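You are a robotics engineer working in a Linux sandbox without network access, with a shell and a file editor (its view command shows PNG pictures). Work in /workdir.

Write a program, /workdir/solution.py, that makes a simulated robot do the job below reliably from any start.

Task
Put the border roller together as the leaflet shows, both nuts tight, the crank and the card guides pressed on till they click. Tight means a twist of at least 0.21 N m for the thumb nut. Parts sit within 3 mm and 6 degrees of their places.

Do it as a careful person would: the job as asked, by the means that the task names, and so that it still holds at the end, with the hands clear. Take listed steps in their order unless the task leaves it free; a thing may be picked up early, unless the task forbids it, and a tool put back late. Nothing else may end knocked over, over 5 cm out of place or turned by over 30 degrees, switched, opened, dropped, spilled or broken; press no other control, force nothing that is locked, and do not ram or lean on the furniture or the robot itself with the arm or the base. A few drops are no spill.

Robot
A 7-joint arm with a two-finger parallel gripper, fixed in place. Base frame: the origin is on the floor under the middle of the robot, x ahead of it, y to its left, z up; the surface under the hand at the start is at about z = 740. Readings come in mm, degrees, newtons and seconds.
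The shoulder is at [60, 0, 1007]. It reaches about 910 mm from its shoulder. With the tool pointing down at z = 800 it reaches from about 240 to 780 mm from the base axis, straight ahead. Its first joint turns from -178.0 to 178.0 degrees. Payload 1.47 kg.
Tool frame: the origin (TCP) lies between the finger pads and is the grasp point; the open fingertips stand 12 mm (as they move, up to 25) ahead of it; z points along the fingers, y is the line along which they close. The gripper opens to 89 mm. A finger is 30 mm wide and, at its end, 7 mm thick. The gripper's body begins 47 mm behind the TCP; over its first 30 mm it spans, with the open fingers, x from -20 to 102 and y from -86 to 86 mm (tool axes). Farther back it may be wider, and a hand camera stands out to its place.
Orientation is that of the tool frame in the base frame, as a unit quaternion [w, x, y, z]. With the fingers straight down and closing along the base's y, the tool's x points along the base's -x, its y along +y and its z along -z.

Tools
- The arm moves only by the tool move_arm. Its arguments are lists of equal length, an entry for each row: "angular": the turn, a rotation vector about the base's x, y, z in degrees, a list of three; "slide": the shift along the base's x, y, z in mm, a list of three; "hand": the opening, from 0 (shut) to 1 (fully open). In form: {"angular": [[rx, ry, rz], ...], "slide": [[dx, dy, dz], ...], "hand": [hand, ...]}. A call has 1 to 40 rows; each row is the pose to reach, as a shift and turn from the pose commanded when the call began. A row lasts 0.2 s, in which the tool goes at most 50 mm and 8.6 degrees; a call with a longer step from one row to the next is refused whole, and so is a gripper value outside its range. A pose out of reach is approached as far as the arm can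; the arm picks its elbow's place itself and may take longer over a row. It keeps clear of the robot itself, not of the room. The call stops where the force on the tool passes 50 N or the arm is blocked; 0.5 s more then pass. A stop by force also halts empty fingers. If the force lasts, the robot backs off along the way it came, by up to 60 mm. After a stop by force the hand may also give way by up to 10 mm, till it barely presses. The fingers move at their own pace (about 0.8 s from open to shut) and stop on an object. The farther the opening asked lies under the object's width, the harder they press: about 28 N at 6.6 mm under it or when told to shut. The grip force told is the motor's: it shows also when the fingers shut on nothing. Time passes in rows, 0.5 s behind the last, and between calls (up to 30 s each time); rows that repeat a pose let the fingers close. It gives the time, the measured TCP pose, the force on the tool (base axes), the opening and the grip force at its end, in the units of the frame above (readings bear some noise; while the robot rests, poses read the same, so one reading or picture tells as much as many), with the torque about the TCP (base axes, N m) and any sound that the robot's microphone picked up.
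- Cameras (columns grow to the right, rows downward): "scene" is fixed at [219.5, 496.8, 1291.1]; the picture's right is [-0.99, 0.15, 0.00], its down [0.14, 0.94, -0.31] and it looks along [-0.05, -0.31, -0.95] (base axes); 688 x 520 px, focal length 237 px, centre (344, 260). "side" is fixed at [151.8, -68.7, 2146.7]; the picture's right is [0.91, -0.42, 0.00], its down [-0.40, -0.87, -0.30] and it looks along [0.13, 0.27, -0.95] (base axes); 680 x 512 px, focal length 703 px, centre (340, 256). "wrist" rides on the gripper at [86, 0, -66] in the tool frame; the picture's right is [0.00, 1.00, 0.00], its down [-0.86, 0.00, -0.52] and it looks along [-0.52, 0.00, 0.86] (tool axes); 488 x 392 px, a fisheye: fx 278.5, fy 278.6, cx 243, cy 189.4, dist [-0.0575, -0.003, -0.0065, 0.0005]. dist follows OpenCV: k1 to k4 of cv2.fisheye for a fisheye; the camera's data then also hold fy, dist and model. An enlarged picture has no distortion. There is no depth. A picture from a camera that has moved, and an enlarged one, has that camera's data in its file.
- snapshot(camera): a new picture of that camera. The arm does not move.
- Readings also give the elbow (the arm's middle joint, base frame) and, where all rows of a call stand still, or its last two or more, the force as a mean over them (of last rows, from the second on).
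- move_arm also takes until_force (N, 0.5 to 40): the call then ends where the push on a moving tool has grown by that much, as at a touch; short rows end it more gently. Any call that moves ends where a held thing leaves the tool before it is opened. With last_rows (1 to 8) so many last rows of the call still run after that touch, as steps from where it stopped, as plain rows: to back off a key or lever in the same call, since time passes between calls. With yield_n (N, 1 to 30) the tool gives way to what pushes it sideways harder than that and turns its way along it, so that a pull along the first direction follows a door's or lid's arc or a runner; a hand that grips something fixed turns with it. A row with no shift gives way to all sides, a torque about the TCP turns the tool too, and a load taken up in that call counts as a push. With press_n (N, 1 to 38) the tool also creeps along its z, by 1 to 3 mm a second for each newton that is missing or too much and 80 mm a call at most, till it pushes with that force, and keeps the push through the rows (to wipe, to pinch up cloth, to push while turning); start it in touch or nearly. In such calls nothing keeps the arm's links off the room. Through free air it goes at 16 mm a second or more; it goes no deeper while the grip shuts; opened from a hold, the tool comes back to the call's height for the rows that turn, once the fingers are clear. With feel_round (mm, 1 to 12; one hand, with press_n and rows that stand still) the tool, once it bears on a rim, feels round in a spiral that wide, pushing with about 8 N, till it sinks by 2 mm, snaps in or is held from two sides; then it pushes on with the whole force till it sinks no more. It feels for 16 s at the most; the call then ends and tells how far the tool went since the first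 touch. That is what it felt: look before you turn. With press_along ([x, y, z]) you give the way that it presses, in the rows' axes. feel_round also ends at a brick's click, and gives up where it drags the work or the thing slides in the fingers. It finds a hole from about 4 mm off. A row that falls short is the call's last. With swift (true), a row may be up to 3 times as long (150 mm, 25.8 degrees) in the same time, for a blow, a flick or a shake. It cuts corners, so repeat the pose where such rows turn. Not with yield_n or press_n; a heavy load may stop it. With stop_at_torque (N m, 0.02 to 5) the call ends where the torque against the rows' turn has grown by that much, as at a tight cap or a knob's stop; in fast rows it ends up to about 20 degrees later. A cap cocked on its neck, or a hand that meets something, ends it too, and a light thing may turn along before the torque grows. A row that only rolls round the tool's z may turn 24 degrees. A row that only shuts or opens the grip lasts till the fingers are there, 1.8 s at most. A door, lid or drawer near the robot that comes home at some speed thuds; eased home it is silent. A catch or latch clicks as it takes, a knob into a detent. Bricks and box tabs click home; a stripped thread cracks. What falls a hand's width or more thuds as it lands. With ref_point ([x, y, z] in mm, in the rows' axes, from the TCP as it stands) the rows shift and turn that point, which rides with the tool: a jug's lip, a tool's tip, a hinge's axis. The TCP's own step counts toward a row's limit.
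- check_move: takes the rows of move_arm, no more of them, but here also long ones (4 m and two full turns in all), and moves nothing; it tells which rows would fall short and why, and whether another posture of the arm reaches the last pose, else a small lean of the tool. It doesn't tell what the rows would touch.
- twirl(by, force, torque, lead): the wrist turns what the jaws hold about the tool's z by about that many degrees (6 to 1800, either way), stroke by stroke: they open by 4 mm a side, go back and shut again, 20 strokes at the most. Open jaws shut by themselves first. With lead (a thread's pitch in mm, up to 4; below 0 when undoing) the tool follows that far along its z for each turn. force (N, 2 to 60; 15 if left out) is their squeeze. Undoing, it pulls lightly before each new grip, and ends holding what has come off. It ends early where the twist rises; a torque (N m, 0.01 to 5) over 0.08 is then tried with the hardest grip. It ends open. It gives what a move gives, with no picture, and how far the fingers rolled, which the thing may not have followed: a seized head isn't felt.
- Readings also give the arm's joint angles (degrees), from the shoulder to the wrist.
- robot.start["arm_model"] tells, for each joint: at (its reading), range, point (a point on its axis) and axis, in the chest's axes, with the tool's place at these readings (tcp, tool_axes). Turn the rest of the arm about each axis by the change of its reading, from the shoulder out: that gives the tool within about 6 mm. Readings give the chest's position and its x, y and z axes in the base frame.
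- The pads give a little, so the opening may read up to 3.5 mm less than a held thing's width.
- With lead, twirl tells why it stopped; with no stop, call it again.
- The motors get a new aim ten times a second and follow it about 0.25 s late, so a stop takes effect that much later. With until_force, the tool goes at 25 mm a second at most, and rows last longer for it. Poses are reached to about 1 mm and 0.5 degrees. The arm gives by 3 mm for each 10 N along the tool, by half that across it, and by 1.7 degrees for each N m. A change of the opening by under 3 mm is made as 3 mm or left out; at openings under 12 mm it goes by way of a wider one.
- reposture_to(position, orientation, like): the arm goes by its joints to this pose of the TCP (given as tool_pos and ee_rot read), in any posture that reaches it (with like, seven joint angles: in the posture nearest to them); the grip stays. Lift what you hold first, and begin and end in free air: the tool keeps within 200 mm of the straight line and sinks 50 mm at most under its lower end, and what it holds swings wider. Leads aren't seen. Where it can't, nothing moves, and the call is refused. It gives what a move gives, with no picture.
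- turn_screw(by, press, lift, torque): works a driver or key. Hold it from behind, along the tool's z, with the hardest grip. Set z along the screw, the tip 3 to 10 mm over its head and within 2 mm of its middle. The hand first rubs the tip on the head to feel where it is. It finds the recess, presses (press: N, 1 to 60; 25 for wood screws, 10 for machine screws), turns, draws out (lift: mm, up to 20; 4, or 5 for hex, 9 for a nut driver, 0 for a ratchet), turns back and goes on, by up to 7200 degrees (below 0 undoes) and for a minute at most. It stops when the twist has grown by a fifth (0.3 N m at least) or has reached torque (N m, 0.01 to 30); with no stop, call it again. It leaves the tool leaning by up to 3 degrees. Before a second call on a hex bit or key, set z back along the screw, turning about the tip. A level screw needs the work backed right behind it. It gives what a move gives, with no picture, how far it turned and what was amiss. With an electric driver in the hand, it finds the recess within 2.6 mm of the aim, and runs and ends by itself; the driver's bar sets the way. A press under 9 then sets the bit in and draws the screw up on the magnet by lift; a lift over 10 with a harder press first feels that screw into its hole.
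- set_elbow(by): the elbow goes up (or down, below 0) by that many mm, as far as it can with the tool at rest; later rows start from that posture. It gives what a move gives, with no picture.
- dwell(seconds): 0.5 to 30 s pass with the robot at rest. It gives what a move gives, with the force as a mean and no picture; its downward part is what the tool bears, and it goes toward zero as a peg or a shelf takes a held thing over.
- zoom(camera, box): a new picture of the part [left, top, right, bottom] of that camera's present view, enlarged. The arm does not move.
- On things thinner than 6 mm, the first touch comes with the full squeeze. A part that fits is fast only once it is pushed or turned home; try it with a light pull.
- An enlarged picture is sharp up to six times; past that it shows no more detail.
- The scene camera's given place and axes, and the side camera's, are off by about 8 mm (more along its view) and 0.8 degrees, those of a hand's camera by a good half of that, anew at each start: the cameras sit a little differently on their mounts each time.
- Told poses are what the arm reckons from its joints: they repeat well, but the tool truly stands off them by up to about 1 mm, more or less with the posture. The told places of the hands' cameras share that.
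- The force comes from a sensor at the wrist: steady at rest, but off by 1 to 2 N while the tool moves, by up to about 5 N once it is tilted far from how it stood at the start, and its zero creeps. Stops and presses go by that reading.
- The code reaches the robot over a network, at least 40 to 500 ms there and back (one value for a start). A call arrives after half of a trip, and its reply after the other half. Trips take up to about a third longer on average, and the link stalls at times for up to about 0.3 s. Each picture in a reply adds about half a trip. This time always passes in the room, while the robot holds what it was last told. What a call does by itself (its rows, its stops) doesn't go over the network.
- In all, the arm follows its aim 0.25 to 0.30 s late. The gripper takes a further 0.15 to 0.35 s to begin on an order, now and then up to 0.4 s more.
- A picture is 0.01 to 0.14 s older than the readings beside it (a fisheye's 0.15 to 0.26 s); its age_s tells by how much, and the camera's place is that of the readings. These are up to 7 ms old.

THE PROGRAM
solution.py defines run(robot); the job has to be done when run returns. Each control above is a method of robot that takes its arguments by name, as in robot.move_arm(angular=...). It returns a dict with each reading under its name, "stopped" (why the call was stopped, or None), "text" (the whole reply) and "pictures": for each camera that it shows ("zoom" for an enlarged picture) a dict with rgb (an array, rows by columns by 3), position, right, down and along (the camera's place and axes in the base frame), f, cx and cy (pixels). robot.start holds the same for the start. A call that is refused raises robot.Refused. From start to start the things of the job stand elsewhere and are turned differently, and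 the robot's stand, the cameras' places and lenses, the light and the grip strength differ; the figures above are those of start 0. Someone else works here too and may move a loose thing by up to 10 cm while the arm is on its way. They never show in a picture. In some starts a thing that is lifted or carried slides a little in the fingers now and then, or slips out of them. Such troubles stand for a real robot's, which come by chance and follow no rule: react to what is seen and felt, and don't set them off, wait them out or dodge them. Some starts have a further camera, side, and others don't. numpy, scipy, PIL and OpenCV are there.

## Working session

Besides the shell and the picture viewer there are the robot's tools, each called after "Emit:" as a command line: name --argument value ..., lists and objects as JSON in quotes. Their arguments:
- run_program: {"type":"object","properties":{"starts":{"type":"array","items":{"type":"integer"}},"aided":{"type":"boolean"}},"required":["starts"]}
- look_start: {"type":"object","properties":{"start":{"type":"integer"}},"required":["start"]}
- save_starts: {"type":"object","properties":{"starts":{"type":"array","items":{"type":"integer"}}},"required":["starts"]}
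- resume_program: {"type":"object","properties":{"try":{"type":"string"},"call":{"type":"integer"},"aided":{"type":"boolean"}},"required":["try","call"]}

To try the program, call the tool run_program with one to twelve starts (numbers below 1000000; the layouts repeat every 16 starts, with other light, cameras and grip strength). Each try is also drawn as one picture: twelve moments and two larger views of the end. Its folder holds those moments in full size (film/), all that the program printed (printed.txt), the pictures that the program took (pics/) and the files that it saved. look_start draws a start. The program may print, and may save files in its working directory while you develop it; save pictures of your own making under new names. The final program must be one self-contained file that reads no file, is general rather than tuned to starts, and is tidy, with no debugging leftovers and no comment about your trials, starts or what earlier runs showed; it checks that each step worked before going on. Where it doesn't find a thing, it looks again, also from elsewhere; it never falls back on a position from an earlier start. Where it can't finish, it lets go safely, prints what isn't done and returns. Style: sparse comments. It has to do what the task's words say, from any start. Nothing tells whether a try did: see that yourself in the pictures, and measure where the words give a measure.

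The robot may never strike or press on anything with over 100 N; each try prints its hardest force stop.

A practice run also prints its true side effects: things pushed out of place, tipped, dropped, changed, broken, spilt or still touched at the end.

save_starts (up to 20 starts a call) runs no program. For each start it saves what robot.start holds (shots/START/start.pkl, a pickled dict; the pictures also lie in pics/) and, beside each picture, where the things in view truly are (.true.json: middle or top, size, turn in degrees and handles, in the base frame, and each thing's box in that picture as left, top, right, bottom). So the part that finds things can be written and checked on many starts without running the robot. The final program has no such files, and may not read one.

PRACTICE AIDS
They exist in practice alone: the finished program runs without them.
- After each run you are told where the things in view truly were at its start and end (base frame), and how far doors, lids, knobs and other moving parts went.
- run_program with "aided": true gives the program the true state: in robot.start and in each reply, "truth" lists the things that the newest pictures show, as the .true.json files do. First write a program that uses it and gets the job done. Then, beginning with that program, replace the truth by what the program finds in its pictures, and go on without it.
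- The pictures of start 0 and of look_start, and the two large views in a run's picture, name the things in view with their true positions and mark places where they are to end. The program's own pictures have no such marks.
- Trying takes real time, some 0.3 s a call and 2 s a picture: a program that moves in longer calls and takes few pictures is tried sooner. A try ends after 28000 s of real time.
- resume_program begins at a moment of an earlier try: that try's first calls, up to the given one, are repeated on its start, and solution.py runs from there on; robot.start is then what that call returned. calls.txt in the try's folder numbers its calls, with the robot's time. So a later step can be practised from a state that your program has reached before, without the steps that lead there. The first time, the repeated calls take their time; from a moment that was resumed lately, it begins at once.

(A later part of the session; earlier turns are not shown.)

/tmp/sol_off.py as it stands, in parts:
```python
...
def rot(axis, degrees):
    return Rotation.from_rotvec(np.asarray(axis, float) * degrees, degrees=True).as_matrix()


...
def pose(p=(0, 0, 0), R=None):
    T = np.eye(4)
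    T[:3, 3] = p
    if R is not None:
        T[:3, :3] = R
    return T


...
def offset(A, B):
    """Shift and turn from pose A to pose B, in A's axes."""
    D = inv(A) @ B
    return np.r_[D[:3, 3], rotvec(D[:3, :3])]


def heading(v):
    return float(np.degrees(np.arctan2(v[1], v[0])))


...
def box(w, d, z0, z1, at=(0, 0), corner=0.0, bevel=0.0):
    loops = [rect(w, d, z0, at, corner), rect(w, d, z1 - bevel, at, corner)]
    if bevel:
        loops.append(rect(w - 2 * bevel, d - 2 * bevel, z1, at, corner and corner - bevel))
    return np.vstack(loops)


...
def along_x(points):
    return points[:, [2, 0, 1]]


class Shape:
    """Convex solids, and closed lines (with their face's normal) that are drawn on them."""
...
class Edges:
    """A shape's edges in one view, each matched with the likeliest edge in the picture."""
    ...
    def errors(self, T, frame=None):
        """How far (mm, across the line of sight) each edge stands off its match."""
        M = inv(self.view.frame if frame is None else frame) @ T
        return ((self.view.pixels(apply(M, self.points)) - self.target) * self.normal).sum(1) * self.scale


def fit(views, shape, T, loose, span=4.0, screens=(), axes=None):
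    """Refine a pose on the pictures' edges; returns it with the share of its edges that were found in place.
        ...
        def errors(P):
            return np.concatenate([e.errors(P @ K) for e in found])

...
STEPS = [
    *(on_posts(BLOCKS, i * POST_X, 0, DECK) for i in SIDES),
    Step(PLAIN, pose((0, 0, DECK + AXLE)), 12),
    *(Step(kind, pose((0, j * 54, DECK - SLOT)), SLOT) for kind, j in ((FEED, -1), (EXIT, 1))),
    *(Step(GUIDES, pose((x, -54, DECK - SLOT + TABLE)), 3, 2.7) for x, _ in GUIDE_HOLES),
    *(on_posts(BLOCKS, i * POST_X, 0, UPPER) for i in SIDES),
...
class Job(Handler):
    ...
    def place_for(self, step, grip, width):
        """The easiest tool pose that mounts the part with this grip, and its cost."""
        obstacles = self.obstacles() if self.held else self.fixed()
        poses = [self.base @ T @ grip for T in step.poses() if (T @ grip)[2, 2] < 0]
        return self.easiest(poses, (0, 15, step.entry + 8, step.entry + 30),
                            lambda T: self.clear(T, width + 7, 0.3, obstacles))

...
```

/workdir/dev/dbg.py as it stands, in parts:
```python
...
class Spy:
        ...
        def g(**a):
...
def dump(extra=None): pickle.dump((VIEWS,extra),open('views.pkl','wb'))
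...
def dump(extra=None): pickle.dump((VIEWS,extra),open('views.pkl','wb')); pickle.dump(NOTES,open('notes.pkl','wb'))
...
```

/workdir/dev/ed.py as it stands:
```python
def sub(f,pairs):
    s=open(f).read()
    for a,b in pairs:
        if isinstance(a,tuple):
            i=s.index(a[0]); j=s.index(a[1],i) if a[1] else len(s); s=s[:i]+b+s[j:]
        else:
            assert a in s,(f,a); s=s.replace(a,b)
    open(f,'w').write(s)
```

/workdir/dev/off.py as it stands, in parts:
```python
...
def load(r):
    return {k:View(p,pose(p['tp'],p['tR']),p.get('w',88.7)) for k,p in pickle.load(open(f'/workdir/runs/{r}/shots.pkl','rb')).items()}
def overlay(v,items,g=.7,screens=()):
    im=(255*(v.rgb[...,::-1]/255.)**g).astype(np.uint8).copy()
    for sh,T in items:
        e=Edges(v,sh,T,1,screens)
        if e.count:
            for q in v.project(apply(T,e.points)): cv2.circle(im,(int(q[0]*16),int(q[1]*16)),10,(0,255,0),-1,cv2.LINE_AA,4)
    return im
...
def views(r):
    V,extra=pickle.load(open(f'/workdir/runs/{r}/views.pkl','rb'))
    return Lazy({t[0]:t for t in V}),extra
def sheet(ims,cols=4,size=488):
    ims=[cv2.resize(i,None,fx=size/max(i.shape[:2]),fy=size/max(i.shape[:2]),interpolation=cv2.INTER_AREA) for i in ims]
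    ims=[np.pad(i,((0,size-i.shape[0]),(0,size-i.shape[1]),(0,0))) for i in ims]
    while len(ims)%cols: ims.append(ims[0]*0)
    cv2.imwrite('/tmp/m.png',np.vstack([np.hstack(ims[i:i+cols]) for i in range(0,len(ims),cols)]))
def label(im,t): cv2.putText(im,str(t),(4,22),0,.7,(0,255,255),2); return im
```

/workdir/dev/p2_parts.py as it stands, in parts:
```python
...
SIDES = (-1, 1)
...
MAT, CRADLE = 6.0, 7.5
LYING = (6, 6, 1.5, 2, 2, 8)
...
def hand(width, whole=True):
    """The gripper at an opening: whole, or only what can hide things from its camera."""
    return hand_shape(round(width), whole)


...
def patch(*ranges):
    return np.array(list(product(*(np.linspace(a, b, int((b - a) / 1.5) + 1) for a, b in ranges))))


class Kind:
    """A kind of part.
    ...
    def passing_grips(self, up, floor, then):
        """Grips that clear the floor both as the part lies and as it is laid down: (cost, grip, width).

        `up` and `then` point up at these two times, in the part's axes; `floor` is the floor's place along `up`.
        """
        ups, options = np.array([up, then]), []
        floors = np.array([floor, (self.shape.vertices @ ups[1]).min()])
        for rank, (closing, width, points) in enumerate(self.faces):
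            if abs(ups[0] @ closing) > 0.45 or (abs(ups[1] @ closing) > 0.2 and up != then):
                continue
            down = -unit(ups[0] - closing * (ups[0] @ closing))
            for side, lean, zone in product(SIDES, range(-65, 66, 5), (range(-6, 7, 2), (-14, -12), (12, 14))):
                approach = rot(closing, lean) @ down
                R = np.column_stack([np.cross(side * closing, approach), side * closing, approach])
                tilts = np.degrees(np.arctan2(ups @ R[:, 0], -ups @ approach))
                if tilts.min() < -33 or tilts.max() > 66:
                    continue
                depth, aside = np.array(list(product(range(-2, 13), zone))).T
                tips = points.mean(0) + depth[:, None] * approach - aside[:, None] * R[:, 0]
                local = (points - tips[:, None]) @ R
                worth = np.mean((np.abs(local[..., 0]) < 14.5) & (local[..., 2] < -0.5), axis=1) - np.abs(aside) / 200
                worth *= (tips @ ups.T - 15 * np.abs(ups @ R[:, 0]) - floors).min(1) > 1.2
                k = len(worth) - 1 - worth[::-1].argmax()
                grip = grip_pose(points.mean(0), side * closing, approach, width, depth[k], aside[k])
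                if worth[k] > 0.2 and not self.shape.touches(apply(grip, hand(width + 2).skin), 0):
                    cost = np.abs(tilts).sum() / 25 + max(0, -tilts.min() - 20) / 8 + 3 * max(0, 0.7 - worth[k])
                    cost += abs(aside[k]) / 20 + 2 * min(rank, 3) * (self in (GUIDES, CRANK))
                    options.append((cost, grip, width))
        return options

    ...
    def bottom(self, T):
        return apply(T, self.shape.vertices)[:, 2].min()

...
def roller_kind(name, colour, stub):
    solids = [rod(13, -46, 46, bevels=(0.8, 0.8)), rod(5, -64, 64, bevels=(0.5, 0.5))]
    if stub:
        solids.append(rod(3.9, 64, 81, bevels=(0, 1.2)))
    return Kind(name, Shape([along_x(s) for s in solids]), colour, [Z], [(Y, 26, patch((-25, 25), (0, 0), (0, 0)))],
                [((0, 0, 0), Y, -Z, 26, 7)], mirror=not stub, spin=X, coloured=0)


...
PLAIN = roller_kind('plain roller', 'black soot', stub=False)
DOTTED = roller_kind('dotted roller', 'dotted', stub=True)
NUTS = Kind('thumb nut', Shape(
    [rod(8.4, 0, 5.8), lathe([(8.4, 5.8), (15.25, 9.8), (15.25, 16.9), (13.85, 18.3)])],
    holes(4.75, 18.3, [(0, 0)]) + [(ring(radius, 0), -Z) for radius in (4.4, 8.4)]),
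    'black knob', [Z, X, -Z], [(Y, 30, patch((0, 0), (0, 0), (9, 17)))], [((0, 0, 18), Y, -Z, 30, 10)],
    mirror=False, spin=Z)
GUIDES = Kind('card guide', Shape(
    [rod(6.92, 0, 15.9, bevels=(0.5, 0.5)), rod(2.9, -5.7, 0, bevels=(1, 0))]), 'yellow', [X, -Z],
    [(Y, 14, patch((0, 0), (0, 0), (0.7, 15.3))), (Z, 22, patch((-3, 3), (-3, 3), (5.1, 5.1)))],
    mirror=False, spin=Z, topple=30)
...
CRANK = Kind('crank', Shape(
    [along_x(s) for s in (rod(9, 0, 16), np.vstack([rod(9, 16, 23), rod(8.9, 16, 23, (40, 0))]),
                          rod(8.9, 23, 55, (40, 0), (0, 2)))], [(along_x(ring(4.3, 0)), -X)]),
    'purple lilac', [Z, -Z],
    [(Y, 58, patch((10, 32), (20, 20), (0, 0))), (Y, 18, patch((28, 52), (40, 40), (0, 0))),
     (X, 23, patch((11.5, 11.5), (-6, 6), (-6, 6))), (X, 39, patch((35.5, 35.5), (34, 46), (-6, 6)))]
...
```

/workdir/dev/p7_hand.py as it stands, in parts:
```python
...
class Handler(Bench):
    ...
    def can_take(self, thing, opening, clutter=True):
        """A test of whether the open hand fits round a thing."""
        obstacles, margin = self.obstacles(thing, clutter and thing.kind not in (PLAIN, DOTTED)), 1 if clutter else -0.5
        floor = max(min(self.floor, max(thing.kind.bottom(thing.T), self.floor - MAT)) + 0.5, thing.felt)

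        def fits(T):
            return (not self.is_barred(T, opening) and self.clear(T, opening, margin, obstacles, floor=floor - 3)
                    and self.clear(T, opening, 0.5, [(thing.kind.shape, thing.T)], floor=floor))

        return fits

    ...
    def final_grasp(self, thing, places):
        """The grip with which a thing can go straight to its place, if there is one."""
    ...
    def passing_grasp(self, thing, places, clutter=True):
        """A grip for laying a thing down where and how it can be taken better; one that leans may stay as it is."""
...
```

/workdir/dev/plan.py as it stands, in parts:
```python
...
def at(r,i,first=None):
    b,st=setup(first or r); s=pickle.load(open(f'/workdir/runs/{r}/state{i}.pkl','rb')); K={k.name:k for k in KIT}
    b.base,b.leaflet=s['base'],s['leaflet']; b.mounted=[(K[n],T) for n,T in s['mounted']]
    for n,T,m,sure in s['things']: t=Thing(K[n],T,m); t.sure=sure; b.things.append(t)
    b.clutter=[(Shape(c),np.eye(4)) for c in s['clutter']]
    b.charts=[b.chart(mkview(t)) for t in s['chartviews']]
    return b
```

```bash
cd /workdir/dev; for r in 202 210; do grep -n "STEP 2" -A42 /workdir/runs/051_start$r/log.txt | cut -c1-170; done; cat > /tmp/a.py <<'EOF'
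import sys; sys.path.insert(0,'/workdir/dev')
from plan import *
ims=[]
for r in ('051_start202','051_start210'):
    V,_=views(r); b=at(r,2); N=[x for x in pickle.load(open(f'/workdir/runs/{r}/notes.pkl','rb')) if x[0]=='plain roller' and x[3]=='mat']
    for k,ns,T,tag in [N[0],N[-1]]:
        for n in ns: ims.append(label(overlay(V[n],[(PLAIN.shape,T)]+b.clutter[:0]),n))
sheet(ims,4,480)
EOF
OMP_NUM_THREADS=1 timeout 200 python3 -u /tmp/a.py
```

```text
34:STEP 2 plain roller 141 80
35-   147 examine plain roller [0.9, 0.9] (0, 2.554196249185269e-05) [593.6  172.94 766.1 ]
36-   150 take 0 0.96 [-0.39  0.02  0.34 -0.58 -0.    0.02] [593.87 172.65 766.45]
37-   156 gripped 25.2 [-0.55  0.35  0.    0.17 -0.19 -0.09]
38-   159 DROP plain roller [  47.35 -182.42  159.98] [ 65.17  -0.66 159.98]
39-   159 MISHAP the part slipped out of the fingers ['mount', 'bring', 'travel']
40-   165 base 0.85 [-0.33  0.62  0.    0.    0.   -0.03]
41-   180 examine plain roller [0.94, 0.94] (0, 5.5086597777478505e-05) [598.05 288.78 759.02]
42-   183 take 0 0.95 [-0.18 -0.37 -0.02  3.23  0.   -0.01] [598.06 288.36 759.01]
43-   185 touched 11.75
44-   193 examine plain roller [0.91, 0.91, 0.91] (0, 1.7075472925031877e-06) [598.3  288.24 759.02]
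45-   197 take 0 0.97 [ 0.38  0.49  1.09  1.32 -0.62  0.1 ] [598.42 288.85 760.11]
46-   201 touched 14.34
47-   232 examine plain roller [0.82, 0.82] (0, 2.196705006686931e-05) [598.27 288.84 759.02]
48-   236 take 0 0.95 [-0.28  0.05 -0.   -2.1  -0.    0.05] [598.   288.76 759.02]
49-   240 touched 5.56
50-   264 stray 0.61 [590.37 284.39 759.75] (0, 0.09944062221754572)
51-   274 stray 0.81 [598.24 288.79 759.25] (0, 0.10246256593644142)
52-   276 examine plain roller [0.9, 0.9] (0, 7.824964720612764e-06) [598.44 288.28 759.01]
53-   280 take 0 0.87 [-0.26  0.37  0.01 -1.49 -0.    0.1 ] [598.05 288.49 759.02]
54-   283 touched 12.4
55-   348 stray 0.64 [586.92 282.5  759.7 ] (0, 0.18311733135305247)
56-   358 stray 0.81 [598.53 288.63 759.54] (0, 0.0002701191940394733)
57-   362 examine plain roller [0.61, 0.62] (0, 2.219811480254158e-05) [598.23 288.7  759.02]
58-   366 take 0 0.96 [-0.2   0.12 -0.01 -2.38 -0.    0.02] [598.   288.72 759.01]
59-   367 touched 12.64
60-   375 examine plain roller [0.93, 0.93] (0, 4.490232542271539e-05) [597.95 288.6  759.02]
61-   379 take 0 0.86 [-0.35  0.19 -0.   -1.55  0.   -0.  ] [597.55 288.61 759.02]
62-   380 touched 12.01
63-Traceback (most recent call last):
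64-  File "solution.py", line 2422, in run
65-    j.do(step)
66-    ~~~~^^^^^^
67-  File "solution.py", line 2287, in do
68-    self.mount(step)
69-    ~~~~~~~~~~^^^^^^
70-  File "solution.py", line 2222, in mount
71-    self.fetch(kind, [self.place_for(step, *grip)[1] for grip in kind.grips])
72-    ~~~~~~~~~~^^^^^^^^^^^^^^^^^^^^^^^^^^^^^^^^^^^^^^^^^^^^^^^^^^^^^^^^^^^^^^^
73-  File "solution.py", line 1833, in fetch
74-    thing = self.next_thing(kind)
75-  File "solution.py", line 1761, in next_thing
76-    raise Stuck(f'no {kind.name} is to be had')
32:STEP 2 plain roller 125 56
33-   132 examine plain roller [0.93, 0.93] (0, 4.599296937659094e-05) [545.35 155.23 766.41]
34-   137 take 0 0.88 [ 0.33  0.24  0.53  1.17 -0.   -0.02] [544.94 155.29 766.94]
35-   141 gripped 25.3 [-0.46  0.47  0.21 -0.13 -0.32  0.07]
36-   144 DROP plain roller [ 166.5  -199.97  159.98] [-140.98   18.47  159.98]
37-   144 MISHAP the part slipped out of the fingers ['mount', 'bring', 'travel']
38-   150 base 0.78 [ 0.64 -0.23  0.02 -0.   -0.   -0.02]
39-   163 on base 0.84 [543.28 206.06 772.76] (0, 9.757651017311538)
40-   166 examine plain roller [0.7] (0, 9.316396817546119) [543.37 206.07 771.78]
41-   170 take 0 0.75 [-0.37 -0.11  0.05 -2.53  1.   -0.32] [543.06 206.28 771.89]
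42-   172 touched 12.42
43-   180 examine plain roller [0.76, 0.79] (0, 9.983957694790274) [543.61 205.84 771.85]
44-   180 no grasp
45-   227 stray 0.81 [543.55 206.05 771.71] (0, 9.927436094663648)
46-   230 examine plain roller [0.68, 0.67] (0, 9.507969499964547) [543.23 206.02 771.36]
47-   235 take 0 0.74 [-0.08  0.43  0.7   1.44  0.5  -0.23] [543.59 206.25 772.06]
48-   239 touched 7.83
49-   288 examine plain roller [0.36] (0, 5.263014220319208e-06) [411.82  62.72 772.9 ]
50-   302 on base 0.5 [529.69 227.85 812.97] (0, 104.95988844036972)
51-   312 stray 0.85 [543.63 206.09 771.99] (0, 9.958054814193742)
52-   315 examine plain roller [0.8, 0.79] (0, 11.198294516237654) [543.95 206.43 773.05]
53-   315 no grasp
54-   319 examine plain roller [0.52] (0, 9.215179904081475) [123.98 346.38 769.52]
55-Traceback (most recent call last):
56-  File "solution.py", line 2422, in run
57-    j.do(step)
58-    ~~~~^^^^^^
59-  File "solution.py", line 2287, in do
60-    self.mount(step)
61-    ~~~~~~~~~~^^^^^^
62-  File "solution.py", line 2222, in mount
63-    self.fetch(kind, [self.place_for(step, *grip)[1] for grip in kind.grips])
64-    ~~~~~~~~~~^^^^^^^^^^^^^^^^^^^^^^^^^^^^^^^^^^^^^^^^^^^^^^^^^^^^^^^^^^^^^^^
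65-  File "solution.py", line 1833, in fetch
66-    thing = self.next_thing(kind)
67-  File "solution.py", line 1761, in next_thing
68-    raise Stuck(f'no {kind.name} is to be had')
69-<run_path>.Stuck: no plain roller is to be had
```

View /tmp/m.png

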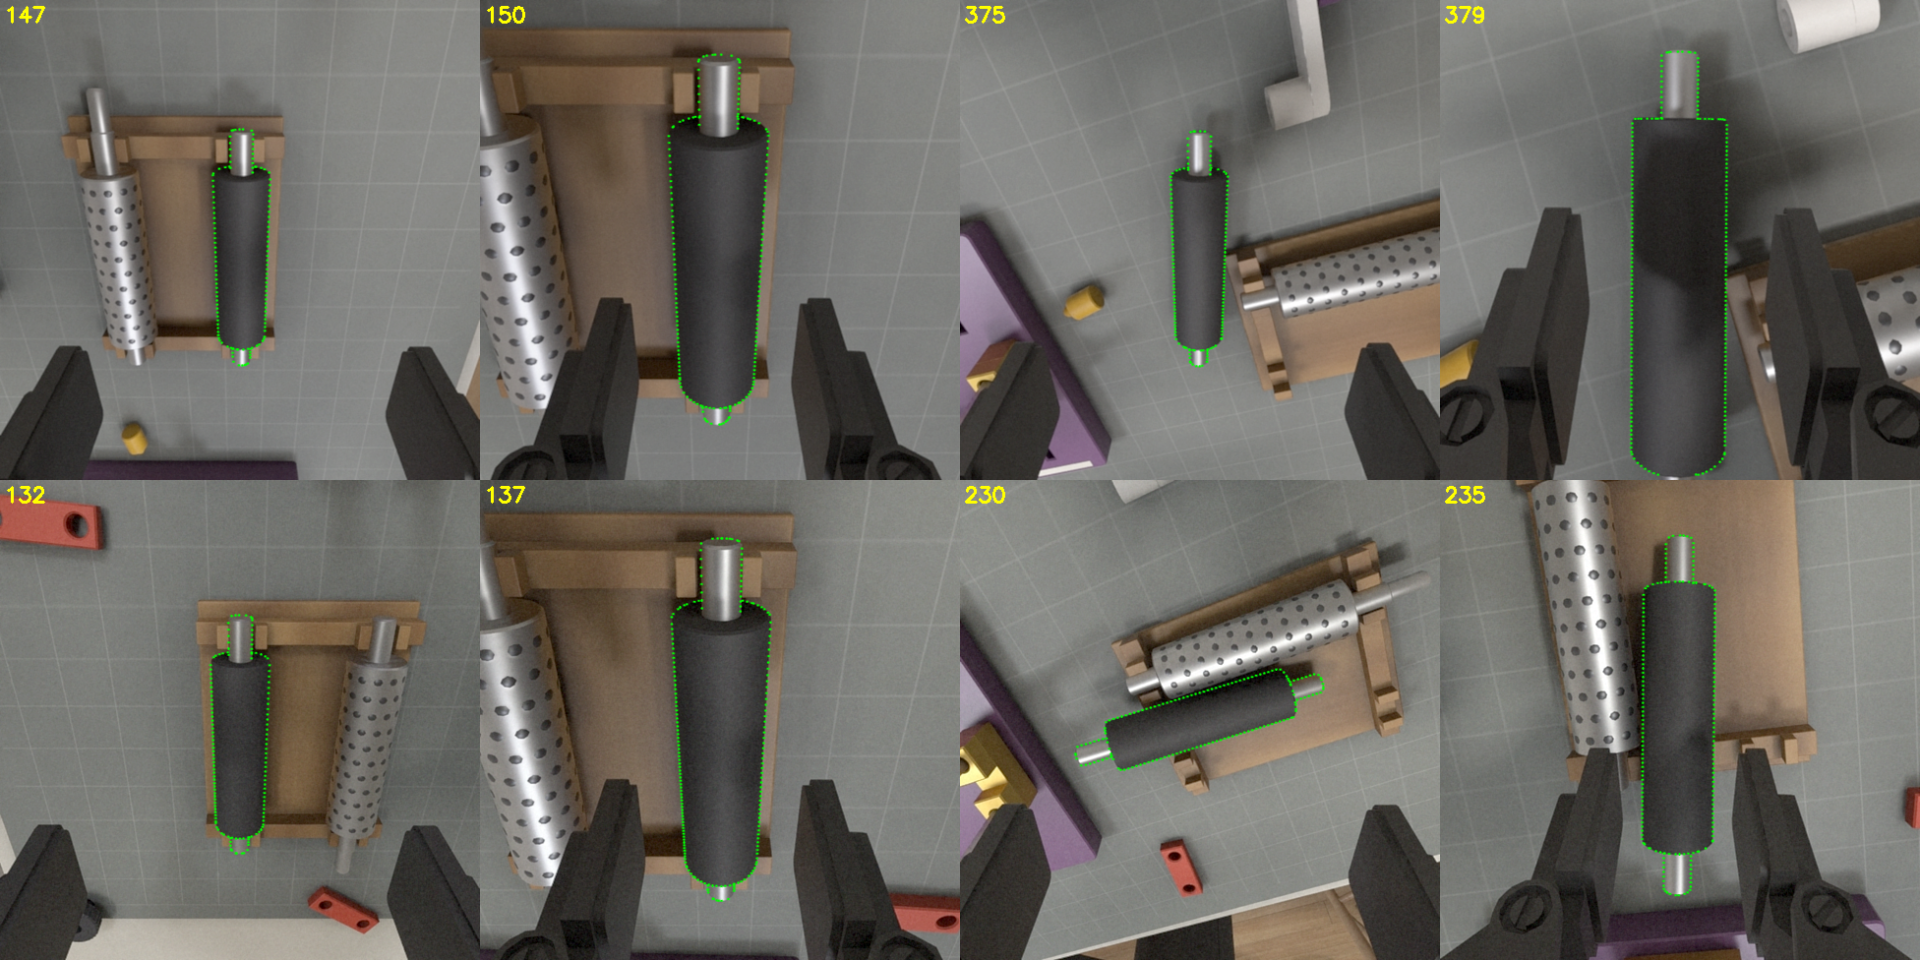

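```bash
cd /workdir/dev; cat > /tmp/e.py <<'EOF'
import sys; sys.path.insert(0,'/workdir/dev')
from ed import sub
sub('p2_parts.py',[
("""    return Kind(name, Shape([along_x(s) for s in solids]), colour, [Z], [(Y, 26, patch((-25, 25), (0, 0), (0, 0)))],
""","""    faces = [(Y, 26, patch(stretch, (0, 0), (0, 0))) for stretch in ((-25, 25), (-45, -15), (15, 45))]
    return Kind(name, Shape([along_x(s) for s in solids]), colour, [Z], faces,
"""),
("2 * min(rank, 3) * (self in (GUIDES, CRANK))","2 * min(rank, 3) * (self in (GUIDES, CRANK, PLAIN, DOTTED))"),
])
sub('p7_hand.py',[
("""        obstacles, margin = self.obstacles(thing, clutter and thing.kind not in (PLAIN, DOTTED)), 1 if clutter else -0.5
        floor = max(min(self.floor, max(thing.kind.bottom(thing.T), self.floor - MAT)) + 0.5, thing.felt)
""","""        bottom = thing.kind.bottom(thing.T)
        cradled = thing.kind in (PLAIN, DOTTED) and bottom > self.floor + 3 and abs(thing.T[2, 0]) < 0.09
        obstacles, margin = self.obstacles(thing, clutter and not cradled), 1 if clutter else -0.5
        floor = max(np.clip(bottom, self.floor - MAT, self.floor) + 0.5, thing.felt)
"""),
])
EOF
python3 /tmp/e.py; grep -n "STEP 14" -A42 /workdir/runs/051_start209/log.txt | cut -c1-150;  cat > /tmp/a.py <<'EOF'
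import sys; sys.path.insert(0,'/workdir/dev')
from plan import *
ims=[]
for r in ('051_start202','051_start210'):
    V,_=views(r); b=at(r,2); N=[x for x in pickle.load(open(f'/workdir/runs/{r}/notes.pkl','rb')) if x[0]=='plain roller' and x[3]=='mat']
    th=next(t for t in b.things if t.kind is PLAIN and t.sure); places=[b.place_for(STEPS[2],*g)[1] for g in PLAIN.grips]
    print('seated',b.final_grasp(th,places) is not None)
    th.T=N[-1][2]; t=time.time(); g=b.final_grasp(th,places) or b.passing_grasp(th,places) or b.passing_grasp(th,places,False)
    print(g and (offset(th.T,g.tool),g.opening,g.to is not None),time.time()-t)
    ims.append(overlay(V[N[-1][1][0]],[(PLAIN.shape,th.T)]+([(hand(g.opening,False),g.tool)] if g else [])))
    ims.append(overlay(V[N[-1][1][0]],b.clutter))
r='051_start209'; V,_=views(r); b=at(r,14); N=[x for x in pickle.load(open(f'/workdir/runs/{r}/notes.pkl','rb')) if x[0]=='thumb nut' and x[3]=='mat']
for k,ns,T,tag in N[-2:]:
    for n in ns: ims.append(label(overlay(V[n],[(NUTS.shape,T)]),n))
sheet(ims,4,480)
EOF
OMP_NUM_THREADS=1 timeout 200 python3 -u /tmp/a.py
```

```text
254:STEP 14 thumb nut 906 391
255-   911 examine thumb nut [0.86, 0.85] (0, 8.664856156940838e-06) [569.24 144.6  759.59]
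256-   917 take 0 0.98 [ 0.22 -0.4   0.71 -0.    0.   -2.12] [569.46 144.2  760.3 ]
257-   919 touched 13.69
258-   959 on base 0.62 [373.32 383.81 793.19] (1, 2.362316054186011)
259-   969 stray 0.92 [569.54 144.16 759.76] (0, 1.7079332446145792)
260-   973 examine thumb nut [0.24] (1, 0.0) [373.91 384.96 799.96]
261-   979 examine thumb nut [0.97, 0.98] (0, 1.3088102160853195e-05) [568.81 143.72 759.63]
262-   985 take 0 0.86 [0.59 0.08 0.89 0.   0.   2.05] [569.4  143.83 760.52]
263-   987 touched 13.37
264-   1040 on base 0.57 [367.64 383.31 773.33] (1, 1.1452797140040507)
265-   1050 stray 0.83 [569.27 144.34 759.97] (0, 1.3811836860353797)
266-   1053 examine thumb nut [0.5] (1, 27.61466702131221) [368.39 385.35 772.99]
267-   1058 examine thumb nut [0.98, 0.98, 0.98] (0, 1.0900252224719401e-05) [569.21 143.68 759.69]
268-   1063 take 0 0.97 [-0.07  0.8   1.07 -0.    0.   -0.35] [569.67 144.33 760.76]
269-   1066 touched 6.23
270-   1074 examine thumb nut [0.26, 0.94] (0, 1.4209625421253986e-05) [569.01 144.07 759.66]
271-   1079 take 0 0.89 [ 0.87 -0.3   1.26 -0.   -0.    0.94] [569.88 143.77 760.92]
272-   1083 touched 6.07
273-   1091 examine thumb nut [1.0, 1.0] (0, 2.71333509435177e-05) [569.45 143.73 759.73]
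274-   1096 take 0 0.96 [-0.03  0.28  0.55 -0.    0.   -0.36] [569.43 144.01 760.28]
275-   1098 touched 13.4
276-Traceback (most recent call last):
277-  File "solution.py", line 2422, in run
278-    j.do(step)
279-    ~~~~^^^^^^
280-  File "solution.py", line 2287, in do
281-    self.mount(step)
282-    ~~~~~~~~~~^^^^^^
283-  File "solution.py", line 2222, in mount
284-    self.fetch(kind, [self.place_for(step, *grip)[1] for grip in kind.grips])
285-    ~~~~~~~~~~^^^^^^^^^^^^^^^^^^^^^^^^^^^^^^^^^^^^^^^^^^^^^^^^^^^^^^^^^^^^^^^
286-  File "solution.py", line 1833, in fetch
287-    thing = self.next_thing(kind)
288-  File "solution.py", line 1761, in next_thing
289-    raise Stuck(f'no {kind.name} is to be had')
290-<run_path>.Stuck: no thumb nut is to be had
seated True
(array([  30.  ,   -0.38,   14.04, -178.45,    0.  ,    0.  ]), 40, True) 1.7237093448638916
seated False
(array([-49.11,   0.43,  17.6 , 175.95,   0.38,  30.77]), 40, True) 1.771402359008789
```

View /tmp/m.png

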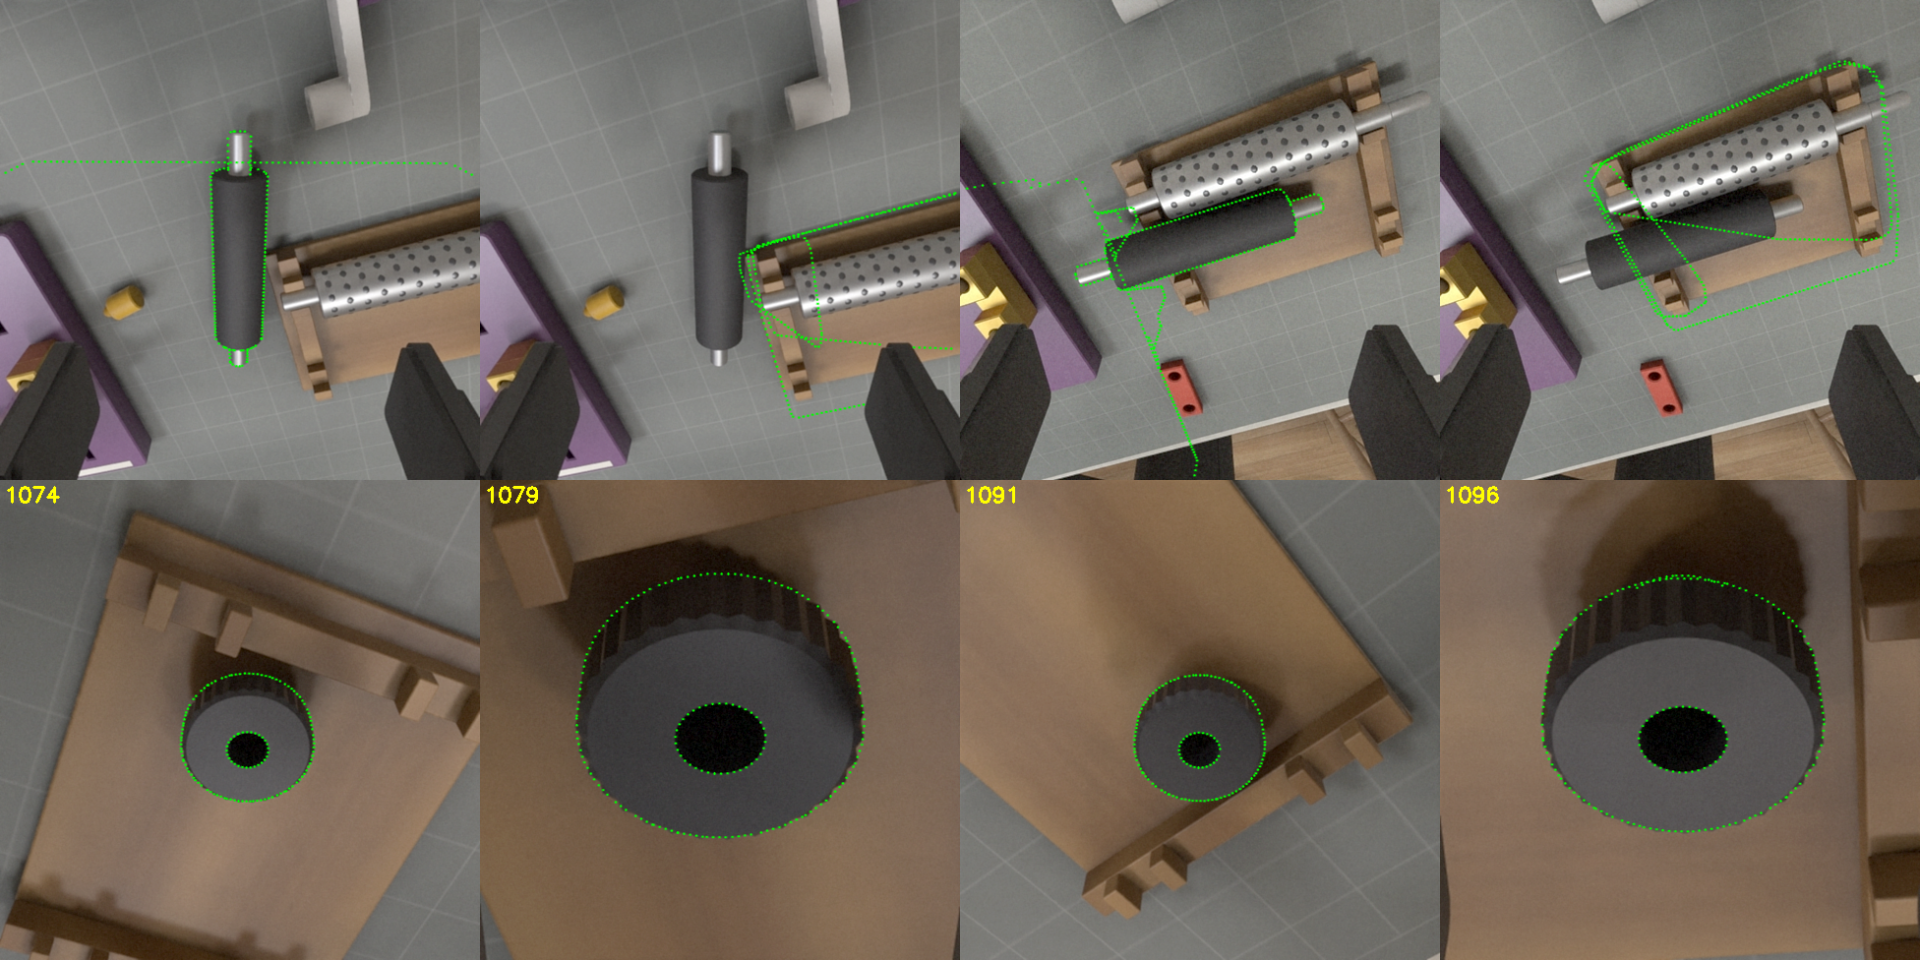

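```bash
cd /workdir/dev; cat > /tmp/cr.py <<'EOF'
import sys; sys.path.insert(0,'/workdir/dev')
from plan import *
def model(p):
    L,W,t,wx,wt,wh,ry,g,pt,ph,ww=p
    return Shape([box(L,W,0,t)]+[box(wt,ww,t,wh,(i*wx,0)) for i in SIDES]+[box(wt,pt,wh,ph,(i*wx,j*ry+k*g)) for i in SIDES for j in SIDES for k in SIDES],creased=True)
if __name__=='__main__':
    r='051_start209'; V,_=views(r); b=at(r,2)
    A,B=[next(t for t in b.things if t.kind is k and t.sure) for k in (PLAIN,DOTTED)]
    N=pickle.load(open(f'/workdir/runs/{r}/notes.pkl','rb')); A,B=[[x for x in N if x[0]==k and x[3]=='mat'][0] for k in ('plain roller','dotted roller')]
    print(offset(A[2],B[2]),A[1],B[1]); m=(A[2][:3,3]+B[2][:3,3])/2; T=pose([*m[:2],b.floor],rot(Z,heading(A[2][:,0])))
    p=np.array([130,88,5,55,8,15.5,30,8,5,25,88.]); S=model(p)
    vs=[V[n] for n in (911,979,1058,1074,1091,973) if n in V][:5]
    T,s=fit(vs,S,T,LYING,3); print(s)
    pickle.dump((T,[v.n for v in vs]),open('/tmp/cr.pkl','wb'))
    sheet([overlay(v,[(S,T)]) for v in vs]+[overlay(V[A[1][0]],[(S,T)])],3,640)
EOF
OMP_NUM_THREADS=1 timeout 200 python3 -u /tmp/cr.py
```

```text
[  -0.11  -59.86    0.96    0.     -5.2  -179.83] [102, 105] [696, 701]
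0.34068080357142855
```

View /tmp/m.png

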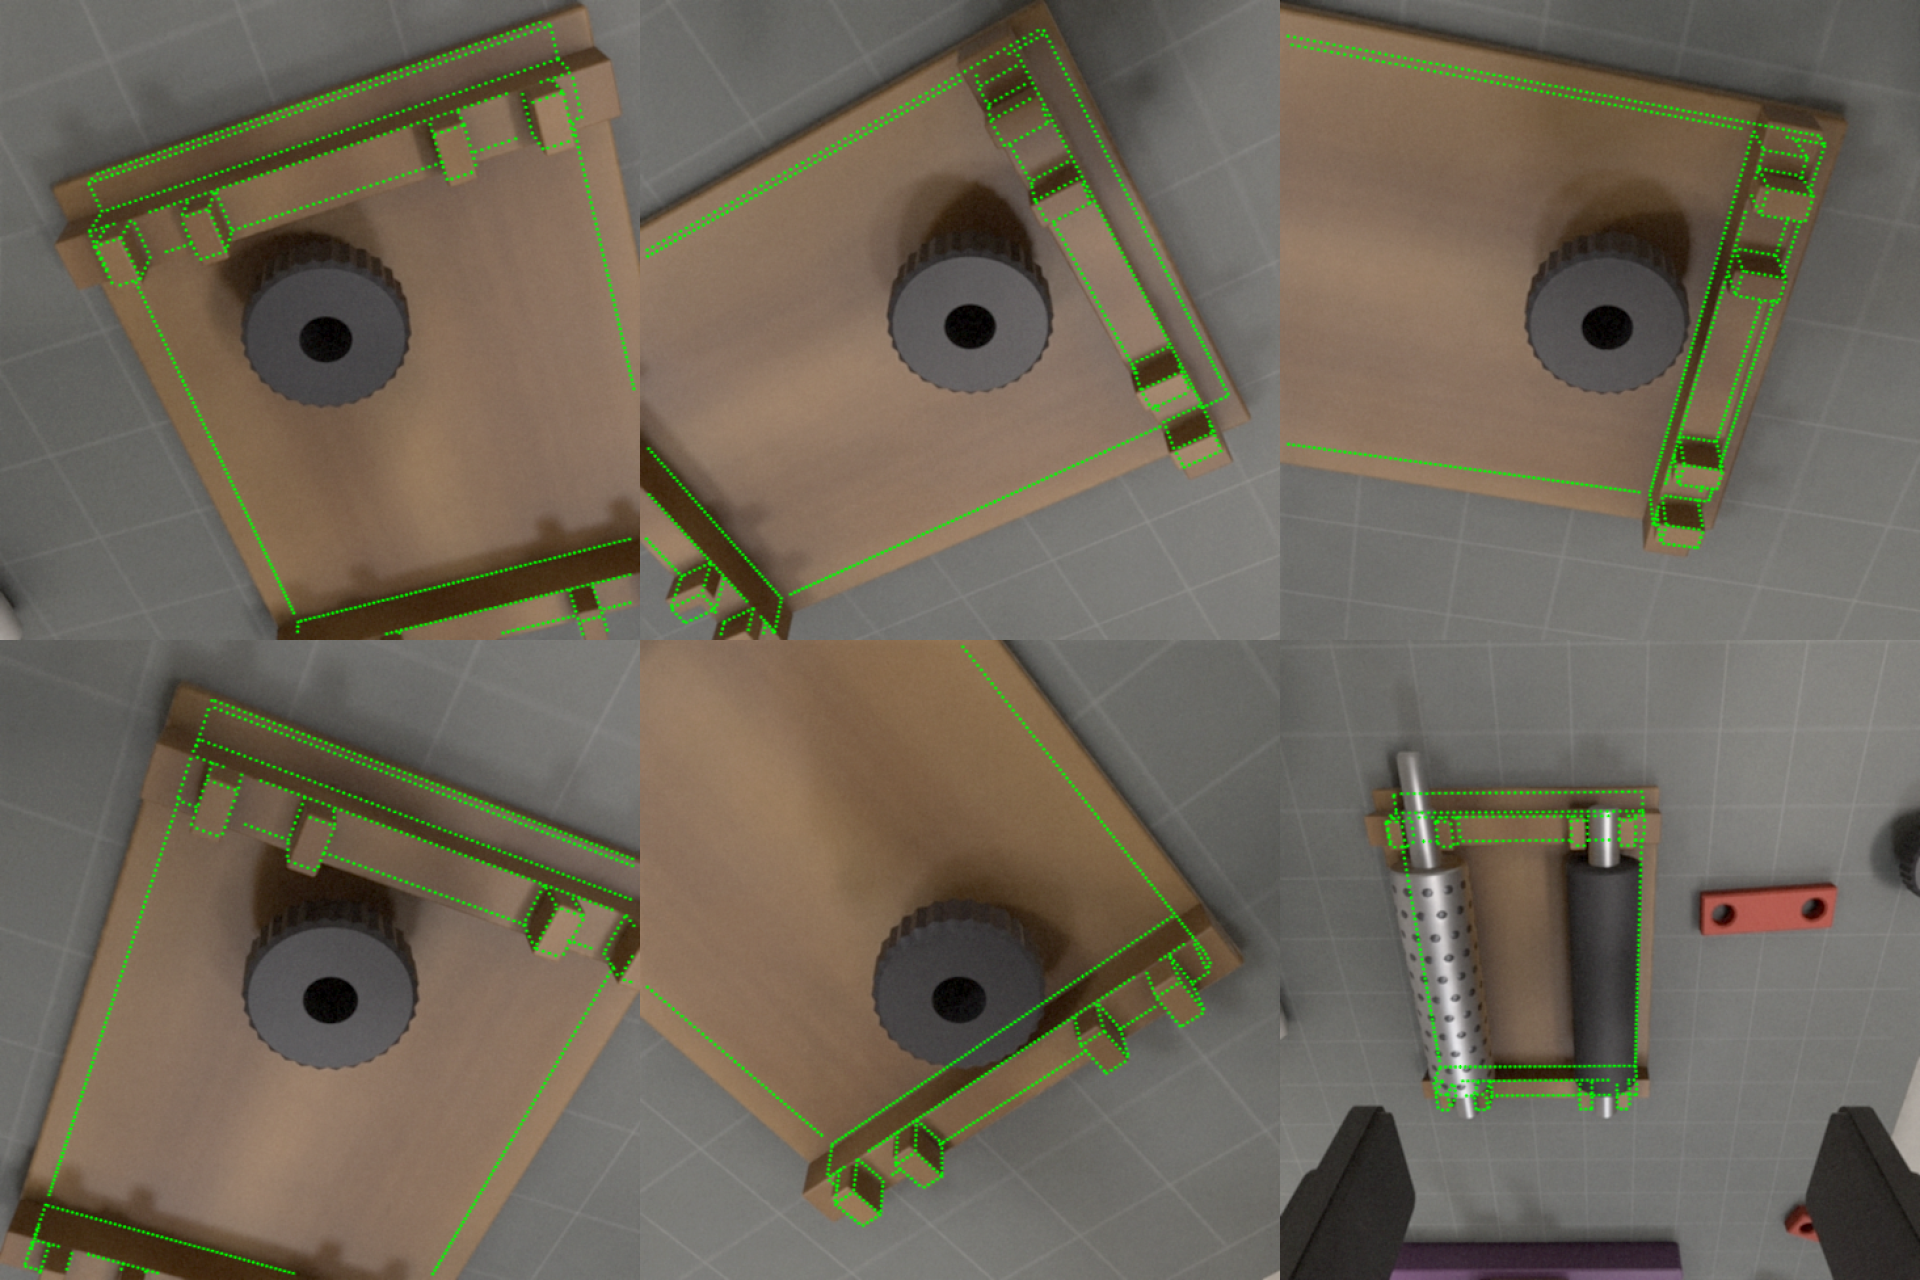

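```bash
cd /workdir/dev; cat > /tmp/cr2.py <<'EOF'
import sys; sys.path.insert(0,'/tmp')
from cr import *
r='051_start209'; V,_=views(r); T,ns=pickle.load(open('/tmp/cr.pkl','rb')); vs=[V[n] for n in ns]
p=np.array([134,100,5,55,10,15.5,30,8,4.5,25,100.])
def sc(p):
    S=model(p); E=[Edges(v,S,T,1.5) for v in vs]; return np.mean(np.concatenate([np.exp(-(e.errors(T)/.6)**2)*e.trust for e in E]))
for it in range(3):
    T,s=fit(vs,model(p),T,(3,3,.1,.1,.1,2),2)
    for i in range(len(p)):
        p=max((p+np.eye(len(p))[i]*d for d in (0,-2,-1,-.5,.5,1,2)),key=sc)
    print(p,s,sc(p))
sheet([overlay(v,[(model(p),T)]) for v in vs[:3]],3,640)
EOF
OMP_NUM_THREADS=1 timeout 300 python3 -u /tmp/cr2.py; grep -n "CRADLE\|clutter" p[1-8]_*.py | cut -c1-170
```

```text
[134.  100.    5.5  55.    9.5  17.5  30.    8.    5.   25.   99.5] 0.5428424833247819 0.586172614110469
[133.5 100.    5.5  55.    9.5  17.5  30.    8.    5.   25.  100. ] 0.6360922659430122 0.6342493725383841
[133.5 100.    5.5  55.    9.5  17.5  30.    8.    5.   25.  100. ] 0.6577199043316503 0.6359188578317833
p2_parts.py:6:MAT, CRADLE = 6.0, 7.5
p4_find.py:173:            lifts = [0] + [CRADLE] * (kind in (PLAIN, DOTTED)) + [-MAT] * int(self.masks['mat'][around].mean() < 0.5)
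p6_bench.py:14:        self.things, self.clutter, self.mounted, self.charts = [], [], [], []
p6_bench.py:24:    def obstacles(self, but=None, clutter=True):
p6_bench.py:26:        return things + self.fixed() + self.clutter * clutter
p6_bench.py:282:        self.leaflet, self.things, self.clutter, found = fit_leaflet(views, self.leaflet), [], [], []
p6_bench.py:286:            self.note_clutter(chart)
p6_bench.py:315:    def note_clutter(self, chart):
p6_bench.py:323:                self.clutter.append((Shape([np.vstack([corners - 10 * Z, corners + (height - 10) * Z])]), np.eye(4)))
p7_hand.py:27:        kind, screens = thing.kind, self.obstacles(thing, clutter=False)
p7_hand.py:35:        elif share < 0.8 and kind.bottom(T) < self.floor + CRADLE + 3:
p7_hand.py:37:            starts = [thing.raised(views[0], drop + level) for level in (CRADLE, 0, -MAT)]
p7_hand.py:39:            bonus = 0.08 * touching(starts[0][None, :3, 3], self.clutter, 3)  # over wood, it lies in the cradle
p7_hand.py:40:            T, share = max(fits, key=lambda f: f[1] + bonus * (abs(kind.bottom(f[0]) - self.floor - CRADLE) < 2.5))
p7_hand.py:83:    def can_take(self, thing, opening, clutter=True):
p7_hand.py:87:        obstacles, margin = self.obstacles(thing, clutter and not cradled), 1 if clutter else -0.5
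p7_hand.py:119:    def usable_grips(self, thing, release, tight=False, clutter=True):
p7_hand.py:129:                fits = self.can_take(thing, opening_for(width, tight), clutter)
p7_hand.py:150:    def passing_grasp(self, thing, places, clutter=True):
p7_hand.py:157:            for T, grip, width in islice(self.usable_grips(thing, release, tight, clutter), 6):
p7_hand.py:166:        near, all_round = self.obstacles(thing, clutter=False), self.obstacles(thing)
p7_hand.py:391:            grasp = grasp or self.passing_grasp(thing, places, clutter=False)
p7_hand.py:405:        kind, second, screens = thing.kind, self.look_at(thing, 10), self.obstacles(thing, clutter=False)
p7_hand.py:513:            self.clutter.append((Shape([rod(25, 0, 20)]), pose([*kind.middle(laid)[:2], self.floor])))
```

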